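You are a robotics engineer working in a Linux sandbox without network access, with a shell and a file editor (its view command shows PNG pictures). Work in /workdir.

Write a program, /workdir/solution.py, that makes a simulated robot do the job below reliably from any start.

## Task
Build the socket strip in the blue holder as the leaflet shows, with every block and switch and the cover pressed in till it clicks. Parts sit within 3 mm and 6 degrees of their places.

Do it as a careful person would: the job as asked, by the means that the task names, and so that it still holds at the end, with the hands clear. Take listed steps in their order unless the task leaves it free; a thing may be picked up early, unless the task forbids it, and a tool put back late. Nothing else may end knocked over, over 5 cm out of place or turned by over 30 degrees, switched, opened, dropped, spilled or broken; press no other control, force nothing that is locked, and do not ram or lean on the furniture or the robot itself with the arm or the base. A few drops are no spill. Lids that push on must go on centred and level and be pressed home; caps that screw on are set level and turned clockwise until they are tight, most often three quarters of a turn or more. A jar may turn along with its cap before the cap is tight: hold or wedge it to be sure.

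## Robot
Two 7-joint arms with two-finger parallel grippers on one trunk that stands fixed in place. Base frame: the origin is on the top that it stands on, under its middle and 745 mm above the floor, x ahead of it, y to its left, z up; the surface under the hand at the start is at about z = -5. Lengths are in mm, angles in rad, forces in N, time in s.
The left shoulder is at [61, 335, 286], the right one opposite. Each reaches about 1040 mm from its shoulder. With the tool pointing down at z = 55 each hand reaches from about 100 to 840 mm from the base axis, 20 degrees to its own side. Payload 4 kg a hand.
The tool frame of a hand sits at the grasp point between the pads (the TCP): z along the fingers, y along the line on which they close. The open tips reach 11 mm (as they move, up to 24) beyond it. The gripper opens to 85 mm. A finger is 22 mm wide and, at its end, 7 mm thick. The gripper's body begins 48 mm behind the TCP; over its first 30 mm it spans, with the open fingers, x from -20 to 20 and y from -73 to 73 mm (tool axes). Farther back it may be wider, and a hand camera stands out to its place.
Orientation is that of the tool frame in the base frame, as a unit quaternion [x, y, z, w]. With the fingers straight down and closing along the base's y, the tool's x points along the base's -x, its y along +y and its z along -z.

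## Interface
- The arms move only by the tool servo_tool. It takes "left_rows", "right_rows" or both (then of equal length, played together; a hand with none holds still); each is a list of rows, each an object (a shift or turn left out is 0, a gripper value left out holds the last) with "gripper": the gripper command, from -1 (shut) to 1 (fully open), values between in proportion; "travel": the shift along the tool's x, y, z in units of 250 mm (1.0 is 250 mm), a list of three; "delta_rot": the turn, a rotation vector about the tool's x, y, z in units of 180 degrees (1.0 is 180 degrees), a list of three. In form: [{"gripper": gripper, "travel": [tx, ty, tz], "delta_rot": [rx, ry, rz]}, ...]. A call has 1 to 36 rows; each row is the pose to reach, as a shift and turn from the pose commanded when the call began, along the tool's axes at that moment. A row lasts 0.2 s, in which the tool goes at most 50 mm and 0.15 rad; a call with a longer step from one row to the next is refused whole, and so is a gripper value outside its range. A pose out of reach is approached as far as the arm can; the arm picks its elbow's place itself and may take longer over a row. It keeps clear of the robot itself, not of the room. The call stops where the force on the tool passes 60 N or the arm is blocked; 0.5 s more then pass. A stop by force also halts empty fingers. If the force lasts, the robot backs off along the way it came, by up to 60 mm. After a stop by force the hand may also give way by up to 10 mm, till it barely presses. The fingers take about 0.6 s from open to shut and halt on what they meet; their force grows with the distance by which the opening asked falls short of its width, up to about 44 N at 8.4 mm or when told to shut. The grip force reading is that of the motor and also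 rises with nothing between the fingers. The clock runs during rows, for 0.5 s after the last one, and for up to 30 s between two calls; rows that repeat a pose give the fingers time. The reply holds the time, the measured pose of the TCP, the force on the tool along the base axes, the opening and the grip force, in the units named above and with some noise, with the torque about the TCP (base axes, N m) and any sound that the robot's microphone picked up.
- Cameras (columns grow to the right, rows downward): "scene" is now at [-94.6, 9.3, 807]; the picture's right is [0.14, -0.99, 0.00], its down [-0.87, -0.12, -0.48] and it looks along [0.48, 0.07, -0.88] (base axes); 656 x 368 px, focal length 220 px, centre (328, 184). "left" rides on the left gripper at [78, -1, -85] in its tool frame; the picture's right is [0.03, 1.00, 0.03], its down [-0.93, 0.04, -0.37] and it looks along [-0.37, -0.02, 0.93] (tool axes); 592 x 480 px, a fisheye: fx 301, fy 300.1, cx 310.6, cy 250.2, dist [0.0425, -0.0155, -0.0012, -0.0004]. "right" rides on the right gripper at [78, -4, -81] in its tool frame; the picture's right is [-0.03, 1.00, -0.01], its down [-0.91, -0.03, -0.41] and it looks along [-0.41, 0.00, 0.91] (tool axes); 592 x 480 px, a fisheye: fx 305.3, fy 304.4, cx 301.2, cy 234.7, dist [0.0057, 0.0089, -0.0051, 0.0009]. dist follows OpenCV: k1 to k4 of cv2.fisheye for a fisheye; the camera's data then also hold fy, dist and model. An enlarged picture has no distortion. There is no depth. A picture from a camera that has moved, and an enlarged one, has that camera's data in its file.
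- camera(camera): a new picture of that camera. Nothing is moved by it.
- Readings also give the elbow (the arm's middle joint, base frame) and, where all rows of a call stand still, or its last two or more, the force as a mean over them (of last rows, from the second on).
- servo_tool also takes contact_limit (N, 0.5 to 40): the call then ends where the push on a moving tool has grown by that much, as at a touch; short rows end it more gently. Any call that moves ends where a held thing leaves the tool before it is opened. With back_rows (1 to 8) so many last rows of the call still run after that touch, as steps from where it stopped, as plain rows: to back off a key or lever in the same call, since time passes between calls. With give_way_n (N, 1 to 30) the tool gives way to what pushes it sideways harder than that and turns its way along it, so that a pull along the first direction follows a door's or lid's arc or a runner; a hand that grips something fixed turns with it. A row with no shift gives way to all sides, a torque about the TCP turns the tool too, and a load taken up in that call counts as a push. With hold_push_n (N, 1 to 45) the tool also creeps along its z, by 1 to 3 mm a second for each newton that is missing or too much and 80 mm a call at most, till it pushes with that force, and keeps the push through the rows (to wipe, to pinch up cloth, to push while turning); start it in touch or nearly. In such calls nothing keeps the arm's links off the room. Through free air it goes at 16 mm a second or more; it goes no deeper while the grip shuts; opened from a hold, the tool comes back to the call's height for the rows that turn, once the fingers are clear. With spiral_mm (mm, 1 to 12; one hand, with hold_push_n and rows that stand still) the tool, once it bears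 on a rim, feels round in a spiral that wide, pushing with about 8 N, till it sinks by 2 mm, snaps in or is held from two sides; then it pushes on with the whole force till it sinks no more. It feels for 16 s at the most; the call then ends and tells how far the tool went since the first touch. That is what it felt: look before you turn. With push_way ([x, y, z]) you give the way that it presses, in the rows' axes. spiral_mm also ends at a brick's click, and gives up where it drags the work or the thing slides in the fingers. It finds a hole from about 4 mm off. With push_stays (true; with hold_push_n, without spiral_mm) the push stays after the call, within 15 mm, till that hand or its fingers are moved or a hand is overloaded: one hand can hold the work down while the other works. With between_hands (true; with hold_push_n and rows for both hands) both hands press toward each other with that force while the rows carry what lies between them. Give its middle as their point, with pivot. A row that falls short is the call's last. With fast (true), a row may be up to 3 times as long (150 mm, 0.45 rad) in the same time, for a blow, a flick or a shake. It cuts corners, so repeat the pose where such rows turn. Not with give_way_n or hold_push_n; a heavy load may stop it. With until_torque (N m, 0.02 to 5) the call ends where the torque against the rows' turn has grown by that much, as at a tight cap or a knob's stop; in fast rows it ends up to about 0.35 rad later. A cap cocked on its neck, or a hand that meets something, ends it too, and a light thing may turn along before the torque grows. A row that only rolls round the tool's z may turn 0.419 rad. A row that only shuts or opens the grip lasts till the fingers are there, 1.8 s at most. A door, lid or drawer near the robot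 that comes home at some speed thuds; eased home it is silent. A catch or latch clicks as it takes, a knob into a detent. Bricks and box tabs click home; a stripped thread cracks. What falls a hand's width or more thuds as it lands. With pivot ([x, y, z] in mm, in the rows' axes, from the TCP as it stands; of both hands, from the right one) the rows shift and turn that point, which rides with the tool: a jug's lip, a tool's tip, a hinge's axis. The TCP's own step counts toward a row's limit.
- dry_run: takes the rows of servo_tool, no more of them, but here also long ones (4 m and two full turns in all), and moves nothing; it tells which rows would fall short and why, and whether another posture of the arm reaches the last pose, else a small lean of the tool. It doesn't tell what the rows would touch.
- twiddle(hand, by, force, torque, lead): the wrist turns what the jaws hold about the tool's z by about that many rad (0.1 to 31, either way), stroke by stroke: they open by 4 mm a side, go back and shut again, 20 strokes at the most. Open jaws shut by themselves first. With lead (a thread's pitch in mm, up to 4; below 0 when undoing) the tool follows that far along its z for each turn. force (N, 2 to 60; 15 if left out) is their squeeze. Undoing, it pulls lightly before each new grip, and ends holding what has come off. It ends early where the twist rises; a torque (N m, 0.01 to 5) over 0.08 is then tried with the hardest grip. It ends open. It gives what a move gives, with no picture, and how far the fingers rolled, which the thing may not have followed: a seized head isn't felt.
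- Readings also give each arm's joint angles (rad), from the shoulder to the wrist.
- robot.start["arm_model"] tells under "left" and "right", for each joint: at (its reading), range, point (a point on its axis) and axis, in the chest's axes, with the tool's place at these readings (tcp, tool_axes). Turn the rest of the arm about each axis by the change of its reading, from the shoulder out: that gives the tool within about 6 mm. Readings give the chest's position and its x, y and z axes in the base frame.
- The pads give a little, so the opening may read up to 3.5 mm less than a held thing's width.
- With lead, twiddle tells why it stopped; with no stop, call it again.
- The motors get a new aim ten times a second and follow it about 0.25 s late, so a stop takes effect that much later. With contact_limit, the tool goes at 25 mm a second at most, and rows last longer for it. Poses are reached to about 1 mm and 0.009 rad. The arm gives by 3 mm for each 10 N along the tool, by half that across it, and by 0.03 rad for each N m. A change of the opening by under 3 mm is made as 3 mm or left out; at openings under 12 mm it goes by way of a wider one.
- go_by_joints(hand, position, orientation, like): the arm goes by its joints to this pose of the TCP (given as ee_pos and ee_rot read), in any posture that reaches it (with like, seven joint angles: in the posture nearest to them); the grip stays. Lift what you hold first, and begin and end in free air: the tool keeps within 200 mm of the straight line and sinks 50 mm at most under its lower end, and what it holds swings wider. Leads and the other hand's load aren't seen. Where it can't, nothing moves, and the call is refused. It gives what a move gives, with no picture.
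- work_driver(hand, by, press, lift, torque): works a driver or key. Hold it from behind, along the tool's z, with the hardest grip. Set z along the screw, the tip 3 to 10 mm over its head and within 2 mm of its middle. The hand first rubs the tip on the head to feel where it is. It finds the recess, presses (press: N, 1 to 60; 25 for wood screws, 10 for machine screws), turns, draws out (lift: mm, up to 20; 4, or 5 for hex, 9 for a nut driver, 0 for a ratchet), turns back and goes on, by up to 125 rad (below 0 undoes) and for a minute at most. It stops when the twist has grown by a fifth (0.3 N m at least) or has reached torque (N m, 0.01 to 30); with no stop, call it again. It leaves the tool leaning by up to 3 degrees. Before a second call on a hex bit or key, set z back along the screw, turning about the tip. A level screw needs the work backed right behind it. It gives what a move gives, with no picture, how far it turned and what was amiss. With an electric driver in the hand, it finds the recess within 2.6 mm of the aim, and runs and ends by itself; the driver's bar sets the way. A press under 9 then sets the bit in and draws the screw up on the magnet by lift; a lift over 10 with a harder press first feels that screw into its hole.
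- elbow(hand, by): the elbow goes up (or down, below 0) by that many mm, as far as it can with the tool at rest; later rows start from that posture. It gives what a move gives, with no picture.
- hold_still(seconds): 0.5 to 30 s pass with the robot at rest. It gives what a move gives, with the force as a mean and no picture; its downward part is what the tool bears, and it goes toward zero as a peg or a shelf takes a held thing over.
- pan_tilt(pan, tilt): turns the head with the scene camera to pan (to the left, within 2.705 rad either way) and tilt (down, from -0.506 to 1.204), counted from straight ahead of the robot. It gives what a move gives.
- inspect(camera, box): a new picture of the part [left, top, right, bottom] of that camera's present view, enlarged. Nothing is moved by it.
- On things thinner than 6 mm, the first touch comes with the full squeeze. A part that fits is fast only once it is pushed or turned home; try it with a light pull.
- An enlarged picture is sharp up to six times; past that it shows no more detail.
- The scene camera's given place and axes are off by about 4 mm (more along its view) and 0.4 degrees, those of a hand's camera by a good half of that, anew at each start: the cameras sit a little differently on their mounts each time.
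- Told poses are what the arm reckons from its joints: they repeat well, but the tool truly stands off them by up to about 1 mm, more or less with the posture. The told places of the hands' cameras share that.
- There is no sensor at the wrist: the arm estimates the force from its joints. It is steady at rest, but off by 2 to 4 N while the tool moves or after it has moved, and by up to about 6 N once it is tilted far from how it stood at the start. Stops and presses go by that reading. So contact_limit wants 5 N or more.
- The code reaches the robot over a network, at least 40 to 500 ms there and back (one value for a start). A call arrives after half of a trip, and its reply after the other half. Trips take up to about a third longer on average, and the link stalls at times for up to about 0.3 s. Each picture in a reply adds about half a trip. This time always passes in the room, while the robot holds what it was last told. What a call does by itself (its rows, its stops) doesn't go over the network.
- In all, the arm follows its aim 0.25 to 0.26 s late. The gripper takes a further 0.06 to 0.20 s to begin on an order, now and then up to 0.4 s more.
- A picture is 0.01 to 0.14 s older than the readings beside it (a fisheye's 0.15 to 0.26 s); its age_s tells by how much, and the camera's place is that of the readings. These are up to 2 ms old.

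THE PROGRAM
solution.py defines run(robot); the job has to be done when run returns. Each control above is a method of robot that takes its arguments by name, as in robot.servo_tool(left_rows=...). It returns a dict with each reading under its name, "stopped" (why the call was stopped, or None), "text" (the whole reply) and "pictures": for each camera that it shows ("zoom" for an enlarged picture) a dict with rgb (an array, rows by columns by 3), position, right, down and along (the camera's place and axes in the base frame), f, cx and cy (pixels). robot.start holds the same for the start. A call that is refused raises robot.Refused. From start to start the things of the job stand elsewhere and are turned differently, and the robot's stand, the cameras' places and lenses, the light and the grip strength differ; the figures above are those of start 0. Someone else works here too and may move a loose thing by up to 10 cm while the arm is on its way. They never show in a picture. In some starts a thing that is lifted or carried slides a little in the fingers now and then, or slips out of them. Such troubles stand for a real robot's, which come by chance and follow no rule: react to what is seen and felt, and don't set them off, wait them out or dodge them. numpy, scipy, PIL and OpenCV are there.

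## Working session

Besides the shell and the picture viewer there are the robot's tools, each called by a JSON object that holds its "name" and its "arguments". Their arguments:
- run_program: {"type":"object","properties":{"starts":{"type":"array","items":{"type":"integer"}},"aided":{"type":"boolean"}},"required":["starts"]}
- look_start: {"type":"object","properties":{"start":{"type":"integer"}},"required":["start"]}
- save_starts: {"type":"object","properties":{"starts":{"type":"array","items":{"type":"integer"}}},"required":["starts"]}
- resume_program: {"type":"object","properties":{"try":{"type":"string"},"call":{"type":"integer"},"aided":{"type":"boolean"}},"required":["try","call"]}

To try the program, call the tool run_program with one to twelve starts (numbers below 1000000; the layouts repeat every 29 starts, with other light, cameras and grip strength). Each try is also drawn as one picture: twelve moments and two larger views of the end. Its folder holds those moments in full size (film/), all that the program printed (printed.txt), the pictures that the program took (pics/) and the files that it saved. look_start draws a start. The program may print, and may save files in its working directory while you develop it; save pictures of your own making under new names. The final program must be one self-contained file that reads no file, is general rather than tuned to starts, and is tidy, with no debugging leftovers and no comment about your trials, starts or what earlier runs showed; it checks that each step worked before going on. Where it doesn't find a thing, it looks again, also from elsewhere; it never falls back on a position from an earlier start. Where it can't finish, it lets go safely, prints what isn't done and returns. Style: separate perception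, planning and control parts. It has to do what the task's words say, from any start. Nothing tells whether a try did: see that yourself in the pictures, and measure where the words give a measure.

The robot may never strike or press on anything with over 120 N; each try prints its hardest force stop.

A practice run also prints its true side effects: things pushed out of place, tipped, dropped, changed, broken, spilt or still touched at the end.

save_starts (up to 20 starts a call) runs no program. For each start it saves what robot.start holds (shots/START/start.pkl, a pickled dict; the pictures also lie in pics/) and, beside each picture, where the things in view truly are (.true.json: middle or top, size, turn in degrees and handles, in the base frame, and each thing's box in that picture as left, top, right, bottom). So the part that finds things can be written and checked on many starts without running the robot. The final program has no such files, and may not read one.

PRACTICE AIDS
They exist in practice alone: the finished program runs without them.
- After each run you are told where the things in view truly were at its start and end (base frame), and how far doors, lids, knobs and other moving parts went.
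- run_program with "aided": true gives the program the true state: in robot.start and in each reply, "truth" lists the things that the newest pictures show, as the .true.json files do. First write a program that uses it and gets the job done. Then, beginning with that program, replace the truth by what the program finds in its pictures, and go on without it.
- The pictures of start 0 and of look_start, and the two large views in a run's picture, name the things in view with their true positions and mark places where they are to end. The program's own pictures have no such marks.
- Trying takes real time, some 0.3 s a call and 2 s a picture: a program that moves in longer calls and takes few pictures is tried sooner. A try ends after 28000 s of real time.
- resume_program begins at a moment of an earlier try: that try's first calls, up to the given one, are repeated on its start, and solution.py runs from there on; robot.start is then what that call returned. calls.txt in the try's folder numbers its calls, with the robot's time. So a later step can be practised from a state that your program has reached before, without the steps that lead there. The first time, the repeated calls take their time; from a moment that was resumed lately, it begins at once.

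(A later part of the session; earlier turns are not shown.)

```bash
cd /workdir && cut -c1-220 runs/039_start17/log.txt | head -80; ls runs/039_start17 | head -30
```

```text
[17 12 c9] cal right [-0.62 -3.58 -0.38  0.   -0.    0.  ] 0.98
[38 26 c18] EVENT go_by_joints stopped (right hand): the force on the tool passed its limit at 62 N (the readings are from after the stop); the commanded pose is now the measured on None
[40 27 c19] EVENT go_by_joints stopped (right hand): the force on the tool passed its limit at 64 N (the readings are from after the stop); the commanded pose is now the measured on None
[43 29 c20] EVENT go_by_joints stopped (right hand): the force on the tool passed its limit at 63 N (the readings are from after the stop); the commanded pose is now the measured on None
[46 31 c21] EVENT go_by_joints stopped (right hand): the force on the tool passed its limit at 64 N (the readings are from after the stop); the commanded pose is now the measured on None
[48 32 c22] EVENT go_by_joints stopped (right hand): the force on the tool passed its limit at 62 N (the readings are from after the stop); the commanded pose is now the measured on None
[49 33 c23] EVENT go_by_joints stopped (right hand): the force on the tool passed its limit at 86 N (the readings are from after the stop); the commanded pose is now the measured on None
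[51 34 c24] EVENT go_by_joints stopped (right hand): the force on the tool passed its limit at 71 N (the readings are from after the stop); the commanded pose is now the measured on None
[52 36 c25] EVENT go_by_joints stopped (right hand): the force on the tool passed its limit at 62 N (the readings are from after the stop); the commanded pose is now the measured on None
[54 37 c26] EVENT go_by_joints stopped (right hand): the force on the tool passed its limit at 65 N (the readings are from after the stop); the commanded pose is now the measured on None
[55 38 c27] EVENT go_by_joints stopped (right hand): the force on the tool passed its limit at 72 N (the readings are from after the stop); the commanded pose is now the measured on None
[57 39 c28] EVENT go_by_joints stopped (right hand): the force on the tool passed its limit at 60 N (the readings are from after the stop); the commanded pose is now the measured on None
[57 39 c28] keep k001survey
[57 39 c28] SETBACK the holder, the rack or the leaflet is not in sight
[85 58 c38] EVENT go_by_joints stopped (right hand): the force on the tool passed its limit at 61 N (the readings are from after the stop); the commanded pose is now the measured on None
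[88 59 c39] EVENT go_by_joints stopped (right hand): the force on the tool passed its limit at 72 N (the readings are from after the stop); the commanded pose is now the measured on None
[90 61 c40] EVENT go_by_joints stopped (right hand): the force on the tool passed its limit at 64 N (the readings are from after the stop); the commanded pose is now the measured on None
[92 62 c41] EVENT go_by_joints stopped (right hand): the force on the tool passed its limit at 61 N (the readings are from after the stop); the commanded pose is now the measured on None
[93 63 c42] EVENT go_by_joints stopped (right hand): the force on the tool passed its limit at 63 N (the readings are from after the stop); the commanded pose is now the measured on None
[95 64 c43] EVENT go_by_joints stopped (right hand): the force on the tool passed its limit at 64 N (the readings are from after the stop); the commanded pose is now the measured on None
[96 65 c44] EVENT go_by_joints stopped (right hand): the force on the tool passed its limit at 60 N (the readings are from after the stop); the commanded pose is now the measured on None
[98 66 c45] EVENT go_by_joints stopped (right hand): the force on the tool passed its limit at 72 N (the readings are from after the stop); the commanded pose is now the measured on None
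[99 67 c46] EVENT go_by_joints stopped (right hand): the force on the tool passed its limit at 70 N (the readings are from after the stop); the commanded pose is now the measured on None
[101 68 c47] EVENT go_by_joints stopped (right hand): the force on the tool passed its limit at 84 N (the readings are from after the stop); the commanded pose is now the measured on None
[102 69 c48] EVENT go_by_joints stopped (right hand): the force on the tool passed its limit at 74 N (the readings are from after the stop); the commanded pose is now the measured on None
[102 69 c48] keep k002survey
[102 69 c48] SETBACK the holder, the rack or the leaflet is not in sight
[105 70 c49] EVENT go_by_joints stopped (right hand): the force on the tool passed its limit at 60 N (the readings are from after the stop); the commanded pose is now the measured on None
[125 83 c56] EVENT go_by_joints stopped (right hand): the force on the tool passed its limit at 60 N (the readings are from after the stop); the commanded pose is now the measured on None
[128 85 c57] EVENT go_by_joints stopped (right hand): the force on the tool passed its limit at 71 N (the readings are from after the stop); the commanded pose is now the measured on None
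[131 87 c58] EVENT go_by_joints stopped (right hand): the arm was blocked (hand on something outside); the commanded pose is now the measured one None
[133 89 c59] EVENT go_by_joints stopped (right hand): the force on the tool passed its limit at 69 N (the readings are from after the stop); the commanded pose is now the measured on None
[134 90 c60] EVENT go_by_joints stopped (right hand): the force on the tool passed its limit at 65 N (the readings are from after the stop); the commanded pose is now the measured on None
[136 91 c61] EVENT go_by_joints stopped (right hand): the force on the tool passed its limit at 62 N (the readings are from after the stop); the commanded pose is now the measured on None
[137 92 c62] EVENT go_by_joints stopped (right hand): the force on the tool passed its limit at 69 N (the readings are from after the stop); the commanded pose is now the measured on None
[139 93 c63] EVENT go_by_joints stopped (right hand): the force on the tool passed its limit at 64 N (the readings are from after the stop); the commanded pose is now the measured on None
[140 94 c64] EVENT go_by_joints stopped (right hand): the force on the tool passed its limit at 64 N (the readings are from after the stop); the commanded pose is now the measured on None
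[142 95 c65] EVENT go_by_joints stopped (right hand): the force on the tool passed its limit at 68 N (the readings are from after the stop); the commanded pose is now the measured on None
[144 96 c66] EVENT go_by_joints stopped (right hand): the force on the tool passed its limit at 75 N (the readings are from after the stop); the commanded pose is now the measured on None
[144 96 c66] keep k003survey
[144 96 c66] SETBACK the holder, the rack or the leaflet is not in sight
[146 97 c67] EVENT go_by_joints stopped (right hand): the force on the tool passed its limit at 60 N (the readings are from after the stop); the commanded pose is now the measured on None
[166 110 c74] EVENT go_by_joints stopped (right hand): the force on the tool passed its limit at 69 N (the readings are from after the stop); the commanded pose is now the measured on None
[169 112 c75] EVENT go_by_joints stopped (right hand): the force on the tool passed its limit at 69 N (the readings are from after the stop); the commanded pose is now the measured on None
[172 114 c76] EVENT go_by_joints stopped (right hand): the force on the tool passed its limit at 65 N (the readings are from after the stop); the commanded pose is now the measured on None
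[174 116 c77] EVENT go_by_joints stopped (right hand): the force on the tool passed its limit at 66 N (the readings are from after the stop); the commanded pose is now the measured on None
[176 117 c78] EVENT go_by_joints stopped (right hand): the force on the tool passed its limit at 72 N (the readings are from after the stop); the commanded pose is now the measured on None
[178 118 c79] EVENT go_by_joints stopped (right hand): the force on the tool passed its limit at 64 N (the readings are from after the stop); the commanded pose is now the measured on None
[180 120 c80] EVENT go_by_joints stopped (right hand): the force on the tool passed its limit at 65 N (the readings are from after the stop); the commanded pose is now the measured on None
[181 121 c81] EVENT go_by_joints stopped (right hand): the force on the tool passed its limit at 66 N (the readings are from after the stop); the commanded pose is now the measured on None
[183 122 c82] EVENT go_by_joints stopped (right hand): the force on the tool passed its limit at 73 N (the readings are from after the stop); the commanded pose is now the measured on None
[184 123 c83] EVENT go_by_joints stopped (right hand): the force on the tool passed its limit at 69 N (the readings are from after the stop); the commanded pose is now the measured on None
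[186 124 c84] EVENT go_by_joints stopped (right hand): the force on the tool passed its limit at 65 N (the readings are from after the stop); the commanded pose is now the measured on None
[186 124 c84] keep k004survey
[186 124 c84] SETBACK the holder, the rack or the leaflet is not in sight
[214 142 c94] EVENT go_by_joints stopped (right hand): the force on the tool passed its limit at 62 N (the readings are from after the stop); the commanded pose is now the measured on None
[217 144 c95] EVENT go_by_joints stopped (right hand): the arm was blocked (hand on something outside); the commanded pose is now the measured one None
[219 145 c96] EVENT go_by_joints stopped (right hand): the force on the tool passed its limit at 61 N (the readings are from after the stop); the commanded pose is now the measured on None
[220 146 c97] EVENT go_by_joints stopped (right hand): the force on the tool passed its limit at 65 N (the readings are from after the stop); the commanded pose is now the measured on None
[222 147 c98] EVENT go_by_joints stopped (right hand): the force on the tool passed its limit at 67 N (the readings are from after the stop); the commanded pose is now the measured on None
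[223 148 c99] EVENT go_by_joints stopped (right hand): the force on the tool passed its limit at 65 N (the readings are from after the stop); the commanded pose is now the measured on None
[224 149 c100] EVENT go_by_joints stopped (right hand): the force on the tool passed its limit at 67 N (the readings are from after the stop); the commanded pose is now the measured on None
[226 150 c101] EVENT go_by_joints stopped (right hand): the force on the tool passed its limit at 63 N (the readings are from after the stop); the commanded pose is now the measured on None
[227 151 c102] EVENT go_by_joints stopped (right hand): the force on the tool passed its limit at 72 N (the readings are from after the stop); the commanded pose is now the measured on None
[228 151 c103] EVENT go_by_joints stopped (right hand): the force on the tool passed its limit at 63 N (the readings are from after the stop); the commanded pose is now the measured on None
[230 152 c104] EVENT go_by_joints stopped (right hand): the force on the tool passed its limit at 68 N (the readings are from after the stop); the commanded pose is now the measured on None
[230 152 c104] keep k005survey
[230 152 c104] SETBACK the holder, the rack or the leaflet is not in sight
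[232 154 c105] EVENT go_by_joints stopped (right hand): the force on the tool passed its limit at 60 N (the readings are from after the stop); the commanded pose is now the measured on None
[251 166 c112] EVENT go_by_joints stopped (right hand): the force on the tool passed its limit at 64 N (the readings are from after the stop); the commanded pose is now the measured on None
[253 168 c113] EVENT go_by_joints stopped (right hand): the force on the tool passed its limit at 61 N (the readings are from after the stop); the commanded pose is now the measured on None
[256 170 c114] EVENT go_by_joints stopped (right hand): the force on the tool passed its limit at 60 N (the readings are from after the stop); the commanded pose is now the measured on None
[258 171 c115] EVENT go_by_joints stopped (right hand): the force on the tool passed its limit at 65 N (the readings are from after the stop); the commanded pose is now the measured on None
[261 173 c116] EVENT go_by_joints stopped (right hand): the force on the tool passed its limit at 68 N (the readings are from after the stop); the commanded pose is now the measured on None
[263 174 c117] EVENT go_by_joints stopped (right hand): the force on the tool passed its limit at 74 N (the readings are from after the stop); the commanded pose is now the measured on None
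[265 175 c118] EVENT go_by_joints stopped (right hand): the force on the tool passed its limit at 74 N (the readings are from after the stop); the commanded pose is now the measured on None
[267 176 c119] EVENT go_by_joints stopped (right hand): the force on the tool passed its limit at 65 N (the readings are from after the stop); the commanded pose is now the measured on None
[269 178 c120] EVENT go_by_joints stopped (right hand): the force on the tool passed its limit at 61 N (the readings are from after the stop); the commanded pose is now the measured on None
[270 179 c121] EVENT go_by_joints stopped (right hand): the force on the tool passed its limit at 64 N (the readings are from after the stop); the commanded pose is now the measured on None
[272 180 c122] EVENT go_by_joints stopped (right hand): the force on the tool passed its limit at 72 N (the readings are from after the stop); the commanded pose is now the measured on None
calls.txt
film
film.png
k001survey.pkl
k002survey.pkl
k003survey.pkl
k004survey.pkl
k005survey.pkl
k006survey.pkl
k007survey.pkl
k008survey.pkl
k009survey.pkl
k010survey.pkl
log.txt
pics
printed.txt
solution.py
```

View /workdir/runs/039_start17/film.png

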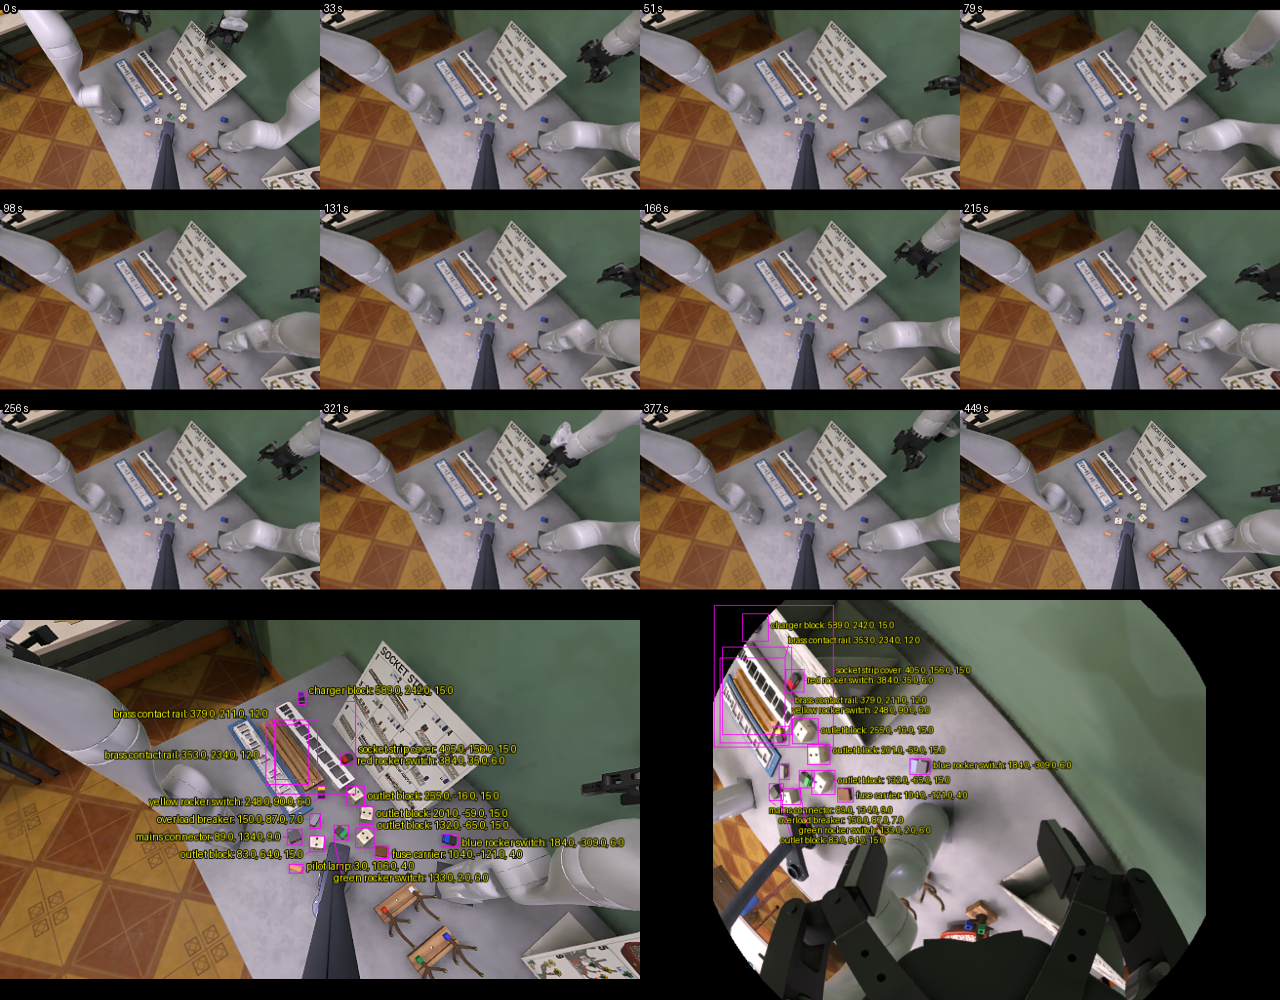

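```bash
cd /workdir && cat src/00_head.py src/10_geometry.py src/15_robot.py
```

```text
"""Builds the socket strip in the blue holder as its leaflet shows."""

from contextlib import suppress
from copy import copy
from functools import cached_property, lru_cache, partial
from heapq import heappop, heappush
from itertools import count, permutations, product

import cv2
import numpy as np
from scipy.ndimage import label, map_coordinates
from scipy.spatial.transform import Rotation

# ======================================================================
# Geometry
# ======================================================================

EX, EY, EZ = np.eye(3)
QUARTER = np.pi / 2


def unit(v):
    v = np.asarray(v, float)
    return v / (np.linalg.norm(v, axis=-1, keepdims=True) + 1e-12)


def turn(rotvec):
    return cv2.Rodrigues(np.asarray(rotvec, float))[0]


def rotvec_of(matrix):
    return Rotation.from_matrix(matrix).as_rotvec()


def heading(v):
    return np.arctan2(v[1], v[0])


def wrapped(angle):
    return (angle + np.pi) % (2 * np.pi) - np.pi


def swing(a, b):
    """The least turn that brings the direction a to b."""
    axis = np.cross(a, b)
    return turn(unit(axis) * np.arctan2(np.linalg.norm(axis), np.dot(a, b)))


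def grid(xs, ys, zs):
    return np.stack(np.meshgrid(xs, ys, zs, indexing="ij"), -1).astype(float)


def sides_of(half):
    """Outward direction and both ends for each side of a level rectangle round the origin."""
    for out, along in ((EX, EY), (-EX, EY), (EY, EX), (-EY, EX)):
        middle, arm = out * abs(out[:2] @ half), along * abs(along[:2] @ half)
        yield out, middle - arm, middle + arm


class Pose:
    """A rigid frame: origin p, axes in the columns of R."""

    def __init__(self, p=(0, 0, 0), R=np.eye(3)):
        self.p, self.R = np.array(p, float), np.array(R, float)

    def __matmul__(self, other):
        return Pose(self.p + self.R @ other.p, self.R @ other.R)

    def __call__(self, points):
        return np.asarray(points, float) @ self.R.T + self.p

    def local(self, points):
        return (np.asarray(points, float) - self.p) @ self.R

    def inverse(self):
        return Pose(-self.R.T @ self.p, self.R.T)

    def moved(self, shift):
        return Pose(self.p + shift, self.R)

    def raised(self, height):
        return self.moved(EZ * height)

    def turned(self, rotvec, about=None):
        about = self.p if about is None else about
        R = turn(rotvec)
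        return Pose(about + R @ (self.p - about), R @ self.R)

    def nudged(self, x):
        """Shifted by x[:3] and turned by x[3:6], both in its own axes."""
        return self @ Pose(x[:3], turn(x[3:6]))

    def towards(self, other, share):
        step = self.inverse() @ other
        return self @ Pose(step.p * share, turn(rotvec_of(step.R) * share))

    def gap(self, other):
        """Distance and angle to another pose."""
        return np.linalg.norm(other.p - self.p), np.linalg.norm(rotvec_of(self.R.T @ other.R))


class Box:
    """A solid box round the origin of a pose, padded all round by a radius."""

    def __init__(self, pose, half, radius=0.0):
        self.pose, self.half, self.radius = pose, np.array(half, float), radius

    @classmethod
    def between(cls, low, high):
        low, high = np.array(low, float), np.array(high, float)
        return cls(Pose((low + high) / 2), np.abs(high - low) / 2)

    @classmethod
    def capsule(cls, a, b, radius):
        way = np.subtract(b, a)
        return cls(Pose(a + way / 2, swing(EZ, unit(way))), EZ * np.linalg.norm(way) / 2, radius)

    def grown(self, margin):
        return Box(self.pose, np.maximum(self.half + margin, 0), self.radius)

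    def scaled(self, scale):
        return Box(Pose(self.pose.p * scale, self.pose.R), self.half * scale)

    def placed(self, frame):
        return Box(frame @ self.pose, self.half, self.radius)

    def corners(self):
        return self.pose(np.array(list(product((-1, 1), repeat=3))) * (self.half + self.radius))

    def surface(self, step):
        points = grid(*[np.linspace(-h, h, int(np.ceil(2 * h / step)) + 1) for h in self.half]).reshape(-1, 3)
        return self.pose(points[(np.abs(points) > self.half - 1e-6).any(1)])

    def distance(self, points):
        d = np.abs(self.pose.local(points)) - self.half
        return np.linalg.norm(np.maximum(d, 0), axis=-1) + np.minimum(d.max(-1), 0) - self.radius

    def entry(self, eye, ways):
        """After what multiple of each way a ray from the eye enters the box; infinite where it misses."""
        start, half = self.pose.local(eye), self.half + self.radius
        ways = ways @ self.pose.R + 1e-9
        a, b = (-half - start) / ways, (half - start) / ways
        enter, leave = np.minimum(a, b).max(-1), np.maximum(a, b).min(-1)
        return np.where((enter < leave) & (leave > 0), enter, np.inf)

    def hides(self, eye, points):
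        return self.entry(eye, points - eye) < 1


class Edges:
    """Points along the edges of a model. Each has its edge's direction, the normals of the two faces
    that meet there and, where that is known, the direction in which the brighter side lies."""

    def __init__(self, rows=np.zeros((0, 5, 3))):
        self.rows = rows
        self.points, self.tangents, self.face_a, self.face_b, self.bright = rows.transpose(1, 0, 2)

    @classmethod
    def line(cls, a, b, step, faces=(EZ, EZ), bright=(0, 0, 0)):
        a, b = np.array(a, float), np.array(b, float)
        count = max(1, int(round(np.linalg.norm(b - a) / step)))
        rows = np.tile(np.array([a, unit(b - a), *faces, bright], float), (count, 1, 1))
        rows[:, 0] += (np.arange(count)[:, None] + 0.5) / count * (b - a)
        return cls(rows)

    @classmethod
    def rectangle(cls, centre, half, step, bright=0):
        """A level rectangle; bright is 1 where the outside is the brighter side, -1 for the inside."""
        return cls.join(cls.line(a + centre, b + centre, step, bright=out * bright) for out, a, b in sides_of(half))

    @classmethod
    def rim(cls, z, half, step, slopes):
        """A level rectangle between two rings of faces whose normals rise at these angles."""
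        return cls.join(cls.line(a + EZ * z, b + EZ * z, step, [out * np.cos(s) + EZ * np.sin(s) for s in slopes])
                        for out, a, b in sides_of(half))

    @classmethod
    def circle(cls, centre, radius, bright=0, raised=False):
        outs = [turn(EZ * angle)[:, 0] for angle in np.linspace(0, 2 * np.pi, 16, endpoint=False)]
        return cls(np.array([[centre + out * radius, np.cross(EZ, out), EZ, out if raised else EZ, out * bright]
                             for out in outs]))

    @classmethod
    def join(cls, many):
        return cls(np.concatenate([edges.rows for edges in many]))

    def __getitem__(self, which):
        return Edges(self.rows[which])

    def __len__(self):
        return len(self.rows)

    def placed(self, pose, scale=1.0):
        rows = self.rows @ pose.R.T
        rows[:, 0] = (rows[:, 0] + pose.p) * scale
        return Edges(rows)

    def facing(self, eye):
        """Which points face an eye; what is only drawn on a face must not be seen edge-on."""
        sight = unit(eye - self.points)
        front = np.maximum((sight * self.face_a).sum(1), (sight * self.face_b).sum(1))
        return front > 0.2 * (self.face_a == self.face_b).all(1)


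# ======================================================================
# Models: the robot
# ======================================================================

SIDES = ("left", "right")
UPPER_ARM, FOREARM, WRIST_TO_TCP = 420.8, 314.3, 309.5
JOINT_LOW = np.array([-2.9, -2.0, -2.9, 0.3, -2.8, -1.9, -2.8])
JOINT_HIGH = np.array([2.9, 2.0, 2.9, 2.5, 2.8, 1.9, 2.8])
JOINT_LEVERS = np.array([400, 400, 300, 400, 200, 330, 120])
FULL_OPENING = 85.0
PAD_HALF_WIDTH, PAD_THICKNESS, PAD_LENGTH, PAD_RUBBER = 11.0, 6.57, 37.5, 1.41
PAD_GIVE = 1.2
FINGERTIPS = np.array([0, 0, 24.0])
FINGERS_DOWN = np.diag([1.0, -1.0, -1.0])
MAST = [Box.capsule((0, 0, 0), (0, 0, 55), 54), Box.between((-60, -28, 80), (73, 28, 108)),
        Box.capsule((-5, 0, 105), (-135, 0, 740), 22)]


def tip_reach(opening):
    """How far the fingertips stand beyond the TCP; they swing on links 57 mm long."""
    return np.sqrt(57.15 ** 2 - (opening / 2 - 5) ** 2) - 32.8


def finger_boxes(opening):
    """Both fingers with their linkage, in the tool's frame."""
    half, tip = opening / 2, tip_reach(opening)
    pieces = [(PAD_HALF_WIDTH, half, half + PAD_THICKNESS, tip - PAD_LENGTH, tip),
              (8, half + PAD_THICKNESS, half + 14, tip - 22, tip - 3),
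              (10, half + PAD_THICKNESS, half + 21, tip - 40, tip - 22),
              (20, half, half + 34, tip - 62, tip - 41),
              (20, half, 64 + opening / 9, -95, -48 + opening / 8),
              (20, 0, half, -95, -48)]
    return [Box.between((-x, side * y0, z0), (x, side * y1, z1))
            for x, y0, y1, z0, z1 in pieces for side in (1, -1)]


def pad_edges(opening):
    """The edges of the finger pads as the hand's own camera sees them, in the tool's frame."""
    tip, x, lines = tip_reach(opening - 0.4), PAD_HALF_WIDTH, []
    for side in (1, -1):
        inner, seam, outer = side * (opening / 2 + np.array([0, PAD_RUBBER, PAD_THICKNESS]))
        lines += [((x, seam, tip - 35), (x, seam, tip - 6), EY * side),
                  ((x, outer, tip - 35), (x, outer, tip - 6), EY * 0),
                  ((-x, inner, tip - 34), (-x, inner, tip - 6), -EX),
                  ((x, inner + side, tip - PAD_LENGTH), (x, outer - side, tip - PAD_LENGTH), EZ),
                  ((-7, inner, tip), (7, inner, tip), EZ)]
    return Edges.join(Edges.line(a, b, 1.0, (-EZ, -EZ), bright) for a, b, bright in lines)


@lru_cache(maxsize=None)
def hand_balls(opening):
    """The hand and wrist as balls (x, y, z, radius) in the tool's frame."""
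    boxes = finger_boxes(opening)
    fine = np.concatenate([box.surface(7) for box in boxes[:4]])
    coarse = np.concatenate([box.surface(20) for box in boxes[4:]])
    body = [(0, 0, -90, 46), (0, 0, -130, 48), (0, 0, -180, 48), (0, 0, -245, 48), (0, 0, -310, 58),
            (85, 0, -95, 31), (55, 0, -120, 30), (-40, 0, -97, 30), (50, 25, -152, 40), (50, -25, -152, 40)]
    return np.concatenate([as_balls(fine, 0), as_balls(coarse, 2), body])


def as_balls(points, radius):
    return np.column_stack([points, np.full(len(points), float(radius))])


class Chain:
    """The kinematics of one arm. Joint values times signs are the robot's own readings."""

    def __init__(self, side):
        sign = 1 if side == "left" else -1
        self.shoulder = np.array([60.0, 330.0 * sign, 285.8])
        self.signs = np.array([-sign, 1, sign, 1, sign, 1, sign])
        foot = self.shoulder * [1, 1, 0]
        self.column = [Box(Pose(foot - 10 * EZ), (51, 51, 10)), Box.capsule(foot, self.shoulder, 48)]

    def links(self, q):
        """Elbow, wrist and tool pose."""
        upper = turn(EZ * q[0]) @ turn(EY * q[1])
        fore = upper @ turn(EZ * q[2]) @ turn(EY * q[3])
        hand = fore @ turn(EZ * q[4]) @ turn(EY * q[5]) @ turn(EZ * (q[6] + np.pi))
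        elbow = self.shoulder + UPPER_ARM * upper[:, 2]
        wrist = elbow + FOREARM * fore[:, 2]
        return elbow, wrist, Pose(wrist + WRIST_TO_TCP * hand[:, 2], hand)

    def tool(self, q):
        return self.links(q)[2]

    def stand(self, q):
        """Foot plate, column and upper arm as solids."""
        return [*self.column, Box.capsule(self.shoulder, self.links(q)[0], 62)]

    def solids(self, q):
        elbow, wrist, tool = self.links(q)
        return self.stand(q) + [Box.capsule(elbow, wrist, 60), Box.capsule(wrist, tool.p, 60),
                                Box.between((-60, -75, -180), (110, 75, 24)).placed(tool)]

    def posture(self, tool, bend):
        """The elbow-up posture for a tool pose with the wrist bent either way (1, -1), if in reach."""
        way = tool.p - WRIST_TO_TCP * tool.R[:, 2] - self.shoulder
        span = np.linalg.norm(way)
        elbow = np.arccos(np.clip((span ** 2 - UPPER_ARM ** 2 - FOREARM ** 2) / (2 * UPPER_ARM * FOREARM), -1, 1))
        lift = np.arccos(way[2] / span) - np.arctan2(FOREARM * np.sin(elbow), UPPER_ARM + FOREARM * np.cos(elbow))
        rest = (turn(EZ * heading(way)) @ turn(EY * (lift + elbow))).T @ tool.R
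        roll, pitch = heading(bend * rest[:, 2]), bend * np.arccos(np.clip(rest[2, 2], -1, 1))
        twist = heading(-(turn(EZ * roll) @ turn(EY * pitch)).T @ rest[:, 0])
        q = np.array([heading(way), lift, 0, elbow, roll, pitch, twist])
        return q if (q > JOINT_LOW).all() and (q < JOINT_HIGH).all() else None

    def with_tips_at(self, q, point):
        """The posture q with shoulder and elbow reset so that the fingertips come near a point."""
        q, free = q.copy(), [0, 1, 3]
        for _ in range(8):
            here = self.tool(q)(FINGERTIPS)
            slopes = np.array([self.tool(q + 1e-3 * step)(FINGERTIPS) - here for step in np.eye(7)[free]]) / 1e-3
            q[free] += np.clip(np.linalg.solve(slopes @ slopes.T + 400 * np.eye(3), slopes @ (point - here)), -0.3, 0.3)
            q[free] = np.clip(q, JOINT_LOW, JOINT_HIGH)[free]
        return q
```

```bash
cd /workdir && cat src/50_space.py src/55_plan.py
```

```text
# ======================================================================
# Planning: free space and ways through it
# ======================================================================

CARRY_HEIGHT, CLOSING_IN = 95.0, 35.0
SIGHT_LINE = unit((-0.25, 0, 1))


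class Space:
    """The room that one arm has among solids, clutter and its own stand."""

    def __init__(self, chain, solids, clutter, table_z):
        self.chain, self.clutter, self.table_z = chain, clutter, table_z
        self.origins = np.array([box.pose.p for box in solids])[:, None]
        self.axes = np.array([box.pose.R for box in solids])
        self.halves = np.array([box.half for box in solids])[:, None]
        self.radii = np.array([box.radius for box in solids])[:, None]

    def to_solids(self, points, which=slice(None)):
        d = np.abs((points - self.origins[which]) @ self.axes[which]) - self.halves[which]
        return np.linalg.norm(np.maximum(d, 0), axis=-1) + np.minimum(d.max(-1), 0) - self.radii[which]

    def gaps(self, points, which=slice(None)):
        return np.minimum(self.to_solids(points, which).min(0, initial=np.inf), self.clutter.distance(points))

    def room(self, balls):
        """The least gap between these balls and anything else; gaps over 30 mm are not told apart."""
        points, radii = balls[:, :3], balls[:, 3]
        middle = points.mean(0, keepdims=True)
        near = self.to_solids(middle)[:, 0] < (np.linalg.norm(points - middle, axis=1) + radii).max() + 30
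        return min((self.gaps(points, near) - radii).min(), 30.0)

    def clearance(self, q, opening, load=None):
        """The least gap round the hand, the forearm and a load (points in the tool's frame)."""
        elbow, wrist, tool = self.chain.links(q)
        hand = hand_balls(round(opening))
        if load is not None:
            hand = np.concatenate([as_balls(load, 0), hand])
        hand = np.column_stack([tool(hand[:, :3]), hand[:, 3]])
        if (hand[:, 2] - hand[:, 3]).min() < self.table_z + 1.5:
            return -1.0
        arm = as_balls(np.concatenate([np.linspace(wrist, elbow, 6), [(elbow + self.chain.shoulder) / 2]]), 55)
        own = min((box.distance(hand[:, :3]) - hand[:, 3]).min() for box in self.chain.stand(q))
        slim = hand[:, 3] < 10
        return min(own, self.room(hand[slim]), self.room(np.concatenate([hand[~slim], arm])))

    def descent(self, tool, bend, opening, least):
        """The least clearance on the way down to a tool pose; -1 if under least or out of reach."""
        poses = (tool, overhead(tool, self.table_z), tool.towards(poised(tool), 0.5), poised(tool), tool.raised(-10))
        postures = [self.chain.posture(pose, bend) for pose in poses]
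        if any(q is None for q in postures) or np.abs(postures[0] - postures[1]).max() > 0.9:
            return -1.0
        gaps = []
        for q in postures[:-1]:
            gaps.append(self.clearance(q, opening))
            if gaps[-1] < least:
                return -1.0
        return min(gaps)

    def way(self, start, goal, opening, load=None):
        """Postures that lead from start to goal with the joints turning evenly in between, or None."""
        a, b = (self.chain.tool(q)(FINGERTIPS) for q in (start, goal))
        least = min(8.0, *(self.clearance(q, opening, load) - 1 for q in (start, goal)))

        def is_free(stops, rise=260):
            postures = [q for here, there in zip(stops, stops[1:])
                        for q in np.linspace(here, there, int(stride(here, there) / 25) + 2)[1:]]
            heights = [self.chain.tool(q)(FINGERTIPS)[2] for q in postures]
            return min(a[2], b[2]) - 15 < min(heights) and max(heights) < max(a[2], b[2]) + rise + 30 and all(
                self.clearance(q, opening, load) > least for q in postures[::5] + postures)

        aside = unit(np.cross(EZ, b - a + 1e-3))
        for rise, bulge, legs in product((0, 60, 150, 260), (0, 90, -90, 200, -200), (1, 2, 4, 7)):
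            shares = (1 - np.cos(np.linspace(0, np.pi, legs + 1))) / 2 if rise else np.linspace(0, 1, legs + 1)
            stops = [self.chain.with_tips_at(start + (goal - start) * share,
                                             a + (b - a) * share + EZ * rise + aside * bulge * np.sin(np.pi * share))
                     for share in shares[1:-1]] + [goal]
            if (legs > 1 or not (rise or bulge)) and is_free([start] + stops, rise):
                return stops
        return self.winding_way(start, goal, is_free)

    def winding_way(self, start, goal, is_free):
        """Grows random branches from both ends till two of them meet."""
        random, trees = np.random.default_rng(0), ([[start]], [[goal]])
        for turn_of in (0, 1) * 600:
            target = random.uniform(JOINT_LOW, JOINT_HIGH) * (1, 1, 0, 1, 1, 1, 1)
            branch = min(trees[turn_of], key=lambda branch: stride(branch[-1], target))
            tips = self.chain.tool(branch[-1])(FINGERTIPS) + random.normal(40 * EZ, 60)
            q = self.chain.with_tips_at(branch[-1] + np.clip(target - branch[-1], -1, 1) * random.random(7), tips)
            if is_free([branch[-1], q]):
                trees[turn_of].append(branch + [q])
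                out, back = (min(tree, key=lambda branch: stride(branch[-1], q)) for tree in trees)
                if is_free([out[-1], back[-1]]):
                    stops = out + back[::-1]
                    for k in range(len(stops) - 2, 0, -1):
                        if is_free([stops[k - 1], stops[k + 1]]):
                            del stops[k]
                    return stops[1:]
        return None


def stride(start, goal):
    """About how far the parts of an arm go between two postures."""
    return np.abs(goal - start) @ JOINT_LEVERS


def lifted(tool, table_z):
    """A tool pose raised to the height at which things are carried."""
    return tool.raised(max(0.0, table_z + CARRY_HEIGHT - tool(FINGERTIPS)[2]))


def poised(tool):
    """Where the hand stands before it closes in on a tool pose along the plane of its pads."""
    way = EZ - tool.R[:, 1] * tool.R[2, 1]
    return tool.moved(way * CLOSING_IN / way[2])


def overhead(tool, table_z):
    """Where the way down to a tool pose begins."""
    return lifted(poised(tool), table_z)


def sights_round(direction, bearings, elevations, distances):
    """Offsets of an eye round a direction, with angles in degrees."""
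    return [turn(EZ * (heading(direction) + bearing)) @ turn(-EY * elevation) @ EX * distance
            for bearing, elevation, distance in product(np.radians(bearings), np.radians(elevations), distances)]


def viewpoint(mount, eye, target, yaw=0.0):
    """The tool pose from which the hand's camera looks from eye at target, past the fingers."""
    upright = turn(EZ * yaw) @ FINGERS_DOWN
    R = swing(upright @ SIGHT_LINE, unit(np.subtract(target, eye))) @ upright
    return Pose(eye - R @ mount.p, R)


# ======================================================================
# Planning: grasps and carries
# ======================================================================

BACK_WALL = Box.between((730, -2000, -100), (900, 2000, 1500))
BEHIND_MAST = Box.between((-900, -15, -100), (-30, 15, 1500))
LEAST_ENTRY = 3.3
PRESS_LEANS = (0, 7, -7, 14, -14, 20, -20, 27, -27, 34, -34, 40, -40)
ENTRY_DEPTHS = {"rail": 10.0, "cover": 8.0}
CARRY_COST, CHANGE_OF_HANDS_COST, TOPPLING_COST, AVERSION = 30.0, 12.0, 60.0, 20.0
MOST_STATES = 600

# Where the camera stands for a survey, where it looks and how the hand is turned; an idle arm waits at its last.
SURVEY_HEIGHT = 430.0
STATIONS = {"right": [((330, -60), (350, -110), 70), ((220, -130), (180, -70), -70),
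                      ((320, -380), (330, -300), -70), ((300, -600), (280, -420), 0)],
            "left": [((340, 130), (370, 130), -70), ((220, 130), (190, 80), 70), ((330, 400), (350, 380), 70),
                     ((340, 400), (290, 420), -60), ((240, 620), (240, 480), 0)]}

# How far the middle of the fingertips goes past a part's face, by what share of a leaning pad's dip less, and the cost.
BITES = ((12.0, 0.0, 0), (6.5, 0.5, 5), (4.0, 0.8, 12))


class Grasp:
    """A way for one hand to hold a part; hold is the tool's pose in the part's frame.

    A tight grasp opens the fingers less and lets them brush past other things."""

    def __init__(self, side, hold, width, cost=0.0, tight=False):
        self.side, self.hold, self.width, self.cost, self.tight = side, hold, width, cost, tight
        self.opening, self.least_gap = (width + 5, 0.05) if tight else (max(width + 10, 13), 1.5)


class Visit:
    """A hand coming down to a part's pose with a grasp, from the posture q above it."""

    def __init__(self, grasp, pose, q, into_seat=False):
        self.grasp, self.pose, self.q, self.into_seat = grasp, pose, q, into_seat

    def room(self, space, tool, least):
        """The clearance of the hand, open and shut, on its way down to a tool pose; -1 if under least."""
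        gap = space.descent(tool, np.sign(self.q[5]), self.grasp.opening, least)
        return gap if gap < 0 else min(gap, space.descent(tool, np.sign(self.q[5]), self.grasp.width, least))


def grasps_of(shape, tight):
    """Grasps across each axis of a box-like part, from all round, that leave room for the table."""
    corners = np.concatenate([box.corners() for box in shape.solids])
    middle, half = (corners.max(0) + corners.min(0)) / 2, shape.half
    angles = np.radians(np.add.outer((0, 90, 180, 270), (0, 10, 20, 27, 40, 50, 63, 70, 80)).ravel())
    bites, offsets = BITES if tight else BITES[:-1], (0, 4.5, -4.5, 7, -7) if shape.slender else shape.offsets()
    for axis, sign, angle, (depth, share, cost), offset in product(range(3), (1, -1), angles, bites, offsets):
        closing, width = np.eye(3)[axis] * sign, np.ptp(corners[:, axis])
        approach = turn(np.eye(3)[axis] * angle)[:, axis - 1]
        corner = PAD_HALF_WIDTH * np.sqrt(np.maximum(1 - approach ** 2, 0))
        depths = np.minimum(depth - share * corner, 2 * half - 2.3 - corner)
        tips = np.where((np.abs(approach) > 0.4) & (half < 40), np.sign(approach) * (depths - half), offset * EX)
        tips[axis] = middle[axis]
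        if width < FULL_OPENING - 10 and offset in (0, tips[0]):
            hold = Pose(tips - approach * tip_reach(width), np.array([np.cross(closing, approach), closing, approach]).T)
            cost += (1, 0, 10)[axis] + (offset / 12) ** 2 + abs(offset) / 4
            yield from (Grasp(side, hold, width, cost, tight) for side in SIDES)


def lean_of(tool):
    """The angle in degrees between the fingers and straight down."""
    return np.degrees(np.arccos(np.clip(-tool.R[2, 2], -1, 1)))


def effort(start, goal):
    return 2.0 * np.abs(goal - start).max() + stride(start, goal) / 600


def entry_height(part, scale):
    """How far above its seat a part is when its foot is level with the rim of the base."""
    return RIM_Z * scale + part.shape.half[2] - part.seat.p[2]


class Planner:
    """Chooses hands, grasps and postures from the arms' present postures and what is on the bench."""

    def __init__(self, bench, arms):
        self.bench, self.arms = bench, arms
        self.waiting = {side: self.station(side, *STATIONS[side][-1]) for side in SIDES}
        self.shunned = []

    def station(self, side, eye, target, yaw):
        arm = self.arms[side]
        return arm.chain.posture(viewpoint(arm.mount, np.array([*eye, SURVEY_HEIGHT]), (*target, 0), np.radians(yaw)), 1)

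    def other(self, side):
        return self.arms[SIDES[side == "left"]]

    def is_waiting(self, arm):
        return arm.tool.gap(arm.chain.tool(self.waiting[arm.side]))[0] < 10

    def space(self, side, but=(), other_q=None):
        """The room for one arm, with the other one waiting unless its posture is given."""
        other = self.other(side)
        solids = other.chain.solids(self.waiting[other.side] if other_q is None else other_q)
        solids += [box.grown((2, 2, 0)) for part in self.bench.blocks if part.seated and part not in but
                   for box in part.solids()]
        return Space(self.arms[side].chain, [*solids, *MAST, BEHIND_MAST, BACK_WALL, *self.bench.solids(but)],
                     self.bench.clutter, self.bench.table_z)

    def postures(self, side, tool, after=None):
        """The postures that reach a tool pose, each with the cost of getting there now or after a visit."""
        if after and after.grasp.side == side:
            start, cost = after.q, 0.0
        else:
            start, cost = self.arms[side].q, CHANGE_OF_HANDS_COST * bool(after or not self.is_waiting(self.other(side)))
        found = (self.arms[side].chain.posture(tool, bend) for bend in (1, -1))
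        return [(cost + effort(start, q) + self.aversion(side, q), q) for q in found if q is not None and abs(q[5]) > 0.25]

    def shun(self, side, q):
        """Makes a posture dearer, so that another try goes about it in another way."""
        self.shunned.append((side, q))

    def aversion(self, side, q):
        return sum(AVERSION for whose, bad in self.shunned if whose == side and np.abs(q - bad).max() < 0.12)

    def rests(self, part, space):
        """Poses in which a block can be set down on a free spot, near its way to the base."""
        if part not in self.bench.blocks:
            return []
        spots, goal = self.bench.clutter.spots, (self.bench.base.pose @ part.seat).p
        room = np.minimum(space.gaps(spots + 8 * EZ), space.gaps(spots + 60 * EZ))
        detour = np.linalg.norm(spots - part.pose.p, axis=1) + np.linalg.norm(spots - goal, axis=1)
        merit, chosen = np.minimum(room, 80) - 0.06 * detour, []
        for spot in spots[room > 38][np.argsort(-merit[room > 38])]:
            if len(chosen) < 10 and all(np.linalg.norm(spot - other) > 90 for other in chosen):
                chosen.append(spot)
        faces = [Pose(R=self.bench.base.pose.R @ turn(axis * QUARTER)) for axis in (0 * EX, EX, -EX, EY, -EY)]
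        return [rest for face in faces for spot in chosen
                for rest in yaws(45, rest=face.moved(spot).raised(np.abs(face.R[2]) @ part.shape.half))]

    def hazard(self, space, part, visit):
        """The cost of a visit's lack of room; infinite if the hand does not fit.

        A slender block may topple out of its seat's mouth unless the fingers have room to take it all the way in."""
        tool, least, cost = visit.pose @ visit.grasp.hold, visit.grasp.least_gap / (1 + visit.into_seat), 0.0
        if visit.into_seat:
            cost = TOPPLING_COST * (part.shape.slender and visit.room(space, tool, least) < least)
            tool = tool.raised(entry_height(part, self.bench.scale) - LEAST_ENTRY)
        gap = visit.room(space, tool, least)
        return np.inf if gap < least else cost + max(0.0, 7 - gap) * (0.5 if visit.into_seat else 2)

    def visits(self, grasp, pose, after, into_seat=False):
        """The visits that a grasp allows to a pose, each with its cost."""
        _, slant, down = pose.R[2] @ grasp.hold.R
        if abs(slant) < 0.65 and down < (-0.75 if into_seat else -0.4):
            tool = overhead(pose @ grasp.hold, self.bench.table_z)
            cost = (lean_of(tool) / 10) ** 2 * (5 if into_seat else 0.2 if down < -0.6 else 0.8)
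            for travel, q in self.postures(grasp.side, tool, after):
                yield cost + (CARRY_COST + grasp.cost) / 2 + travel, Visit(grasp, pose, q, into_seat)

    def route(self, part, tight):
        """The cheapest chain of visits, taking and leaving by turns, that brings a part into its seat.

        A stray block is first set down on the table, where it can be told which end is its top."""
        spaces = {side: self.space(side, [part]) for side in SIDES}
        grasps, rests = list(grasps_of(part.shape, tight)), self.rests(part, spaces["left"])
        seats, last_costs = yaws(180, rest=self.bench.base.pose @ part.seat)[part.kind == "cover":], {}
        for grasp, seat in product(grasps, seats):
            for cost, visit in self.visits(grasp, seat, None, True):
                cost += self.hazard(spaces[grasp.side], part, visit)
                if cost < last_costs.get(grasp, np.inf):
                    last_costs[grasp] = cost

        def may_finish(chain):
            return chain[-1].grasp in last_costs and not (len(chain) == 1 and part.stray and rests)

        def next_visits(chain):
            last = chain[-1] if chain else None
            if len(chain) % 2:
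                options = [(last.grasp, pose) for pose in rests + seats * may_finish(chain)]
            else:
                options = [(grasp, last.pose if last else part.pose) for grasp in grasps]
            return [step for grasp, pose in options for step in self.visits(grasp, pose, last, pose in seats)]

        def still_to_pay(chain):
            last = chain[-1]
            if last.into_seat or len(chain) % 2 and may_finish(chain):
                return 0.0 if last.into_seat else last_costs[last.grasp]
            if len(chain) % 2:
                carries = 1 + np.searchsorted((66, 156), lean_of(last.grasp.hold))
            else:
                carries = 1.5 - round(last.pose.R[2, 2])
            return min(last_costs.values()) + 1.7 * CARRY_COST * carries

        order, done = count(), set()
        queue = [(0.0, next(order), 0.0, [], True)]
        while last_costs and queue and len(done) < MOST_STATES:
            _, _, cost, chain, checked = heappop(queue)
            state = chain and (chain[-1].grasp if len(chain) % 2 else chain[-1].pose) or None
            if state in done:
                continue
            if not checked:
                steps = [(self.hazard(spaces[chain[-1].grasp.side], part, chain[-1]), chain)]
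            elif chain and chain[-1].into_seat:
                log('route',part,cost,len(done),[(v.grasp.side[0],round(lean_of(v.pose@v.grasp.hold)),round(v.grasp.width),int(v.grasp.cost),*v.pose.p[:2].round().astype(int).tolist()) for v in chain])  #dbg
                return chain
            else:
                done.add(state)
                steps = [(extra, chain + [visit]) for extra, visit in next_visits(chain)]
            for extra, longer in steps:
                if extra < np.inf:
                    heappush(queue, (cost + extra + still_to_pay(longer), next(order), cost + extra, longer, not checked))
        return None

    def lowest(self, grasp, tool, heights):
        """The first of some heights over a tool pose at which the fingers have room to let go, or None."""
        space = self.space(grasp.side)
        fingers = np.concatenate([box.surface(3) for opening in (grasp.width, grasp.opening)
                                  for box in finger_boxes(opening)[:4]])
        for height in heights:
            points = tool.raised(height)(fingers)
            if space.room(as_balls(points, 0)) > -1 and points[:, 2].min() > self.bench.table_z:
                return height
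        return None

    def aside(self, visit):
        """A tool pose beside that of a visit, from which the camera sees past what the hand holds."""
        space = self.space(visit.grasp.side)
        tool = space.chain.tool(visit.q)
        poses = [tool.moved(tool.R[:, 1] * shift) for shift in (60, -60, 45, -45, 30, -30)]
        return next((pose for pose in poses if space.descent(pose, np.sign(visit.q[5]), FULL_OPENING, 8) > 0), tool)

    def press(self, thing, pose):
        """The visit that presses on a thing with the fingertips, or None; on wide things they straddle the pockets.

        An arm that reaches far gives too much for a firm press."""
        spaces, options = {side: self.space(side, self.bench.kit) for side in SIDES}, []
        top = max(box.corners()[:, 2].max() for box in thing.shape.solids)
        width = 40 * self.bench.scale if thing in (self.bench.base, self.bench.cover) else 0.0
        rests = yaws(45 if thing in self.bench.blocks else 180)
        for side, rest, lean, offset in product(SIDES, rests, PRESS_LEANS, thing.shape.offsets()):
            R = rest.R @ turn(EY * np.radians(lean)) @ FINGERS_DOWN
            lowest = EZ * tip_reach(width) - EX * PAD_HALF_WIDTH * np.sign(lean and R[2, 0])
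            grasp = Grasp(side, Pose(EX * offset + EZ * top - R @ lowest, R), width)
            reach = np.linalg.norm((pose.p - self.arms[side].chain.shoulder)[:2])
            strain = (lean / 10) ** 2 * 8 + (offset / 6) ** 2 + max(0.0, reach - 420) / 4 + 40 * abs(R[0, 1] * R[1, 1])
            options += [(cost + strain, Visit(grasp, pose, q))
                        for cost, q in self.postures(side, overhead(pose @ grasp.hold, self.bench.table_z))]
        for _, visit in sorted(options, key=lambda option: option[0]):
            if spaces[visit.grasp.side].descent(pose @ visit.grasp.hold, np.sign(visit.q[5]), width, 2.0) > 0:
                log('press', visit.grasp.side, lean_of(visit.grasp.hold), visit.grasp.hold(FINGERTIPS))  #dbg
                return visit
        return None

    def outlook(self, point, sights):
        """Side and posture from which a camera sees a point from one of some offsets, unhindered if it can; or None."""
        options = []
        for side, sight, yaw in product(SIDES, sights, np.radians(range(0, 360, 45))):
            tool = viewpoint(self.arms[side].mount, point + sight, point, yaw)
            options += [(cost + lean_of(tool) / 20, side, q, sight) for cost, q in self.postures(side, tool)]
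        for leeway, (_, side, q, sight) in product((15, -np.inf), sorted(options, key=lambda option: option[0])):
            space, ray = self.space(side), point + np.linspace(50 * unit(sight), sight, 30)
            stand = min(box.distance(ray).min() for box in self.arms[side].chain.stand(q))
            if stand > 15 and space.gaps(ray).min() > leeway and space.clearance(q, FULL_OPENING) > 20:
                return side, q
        return None
```

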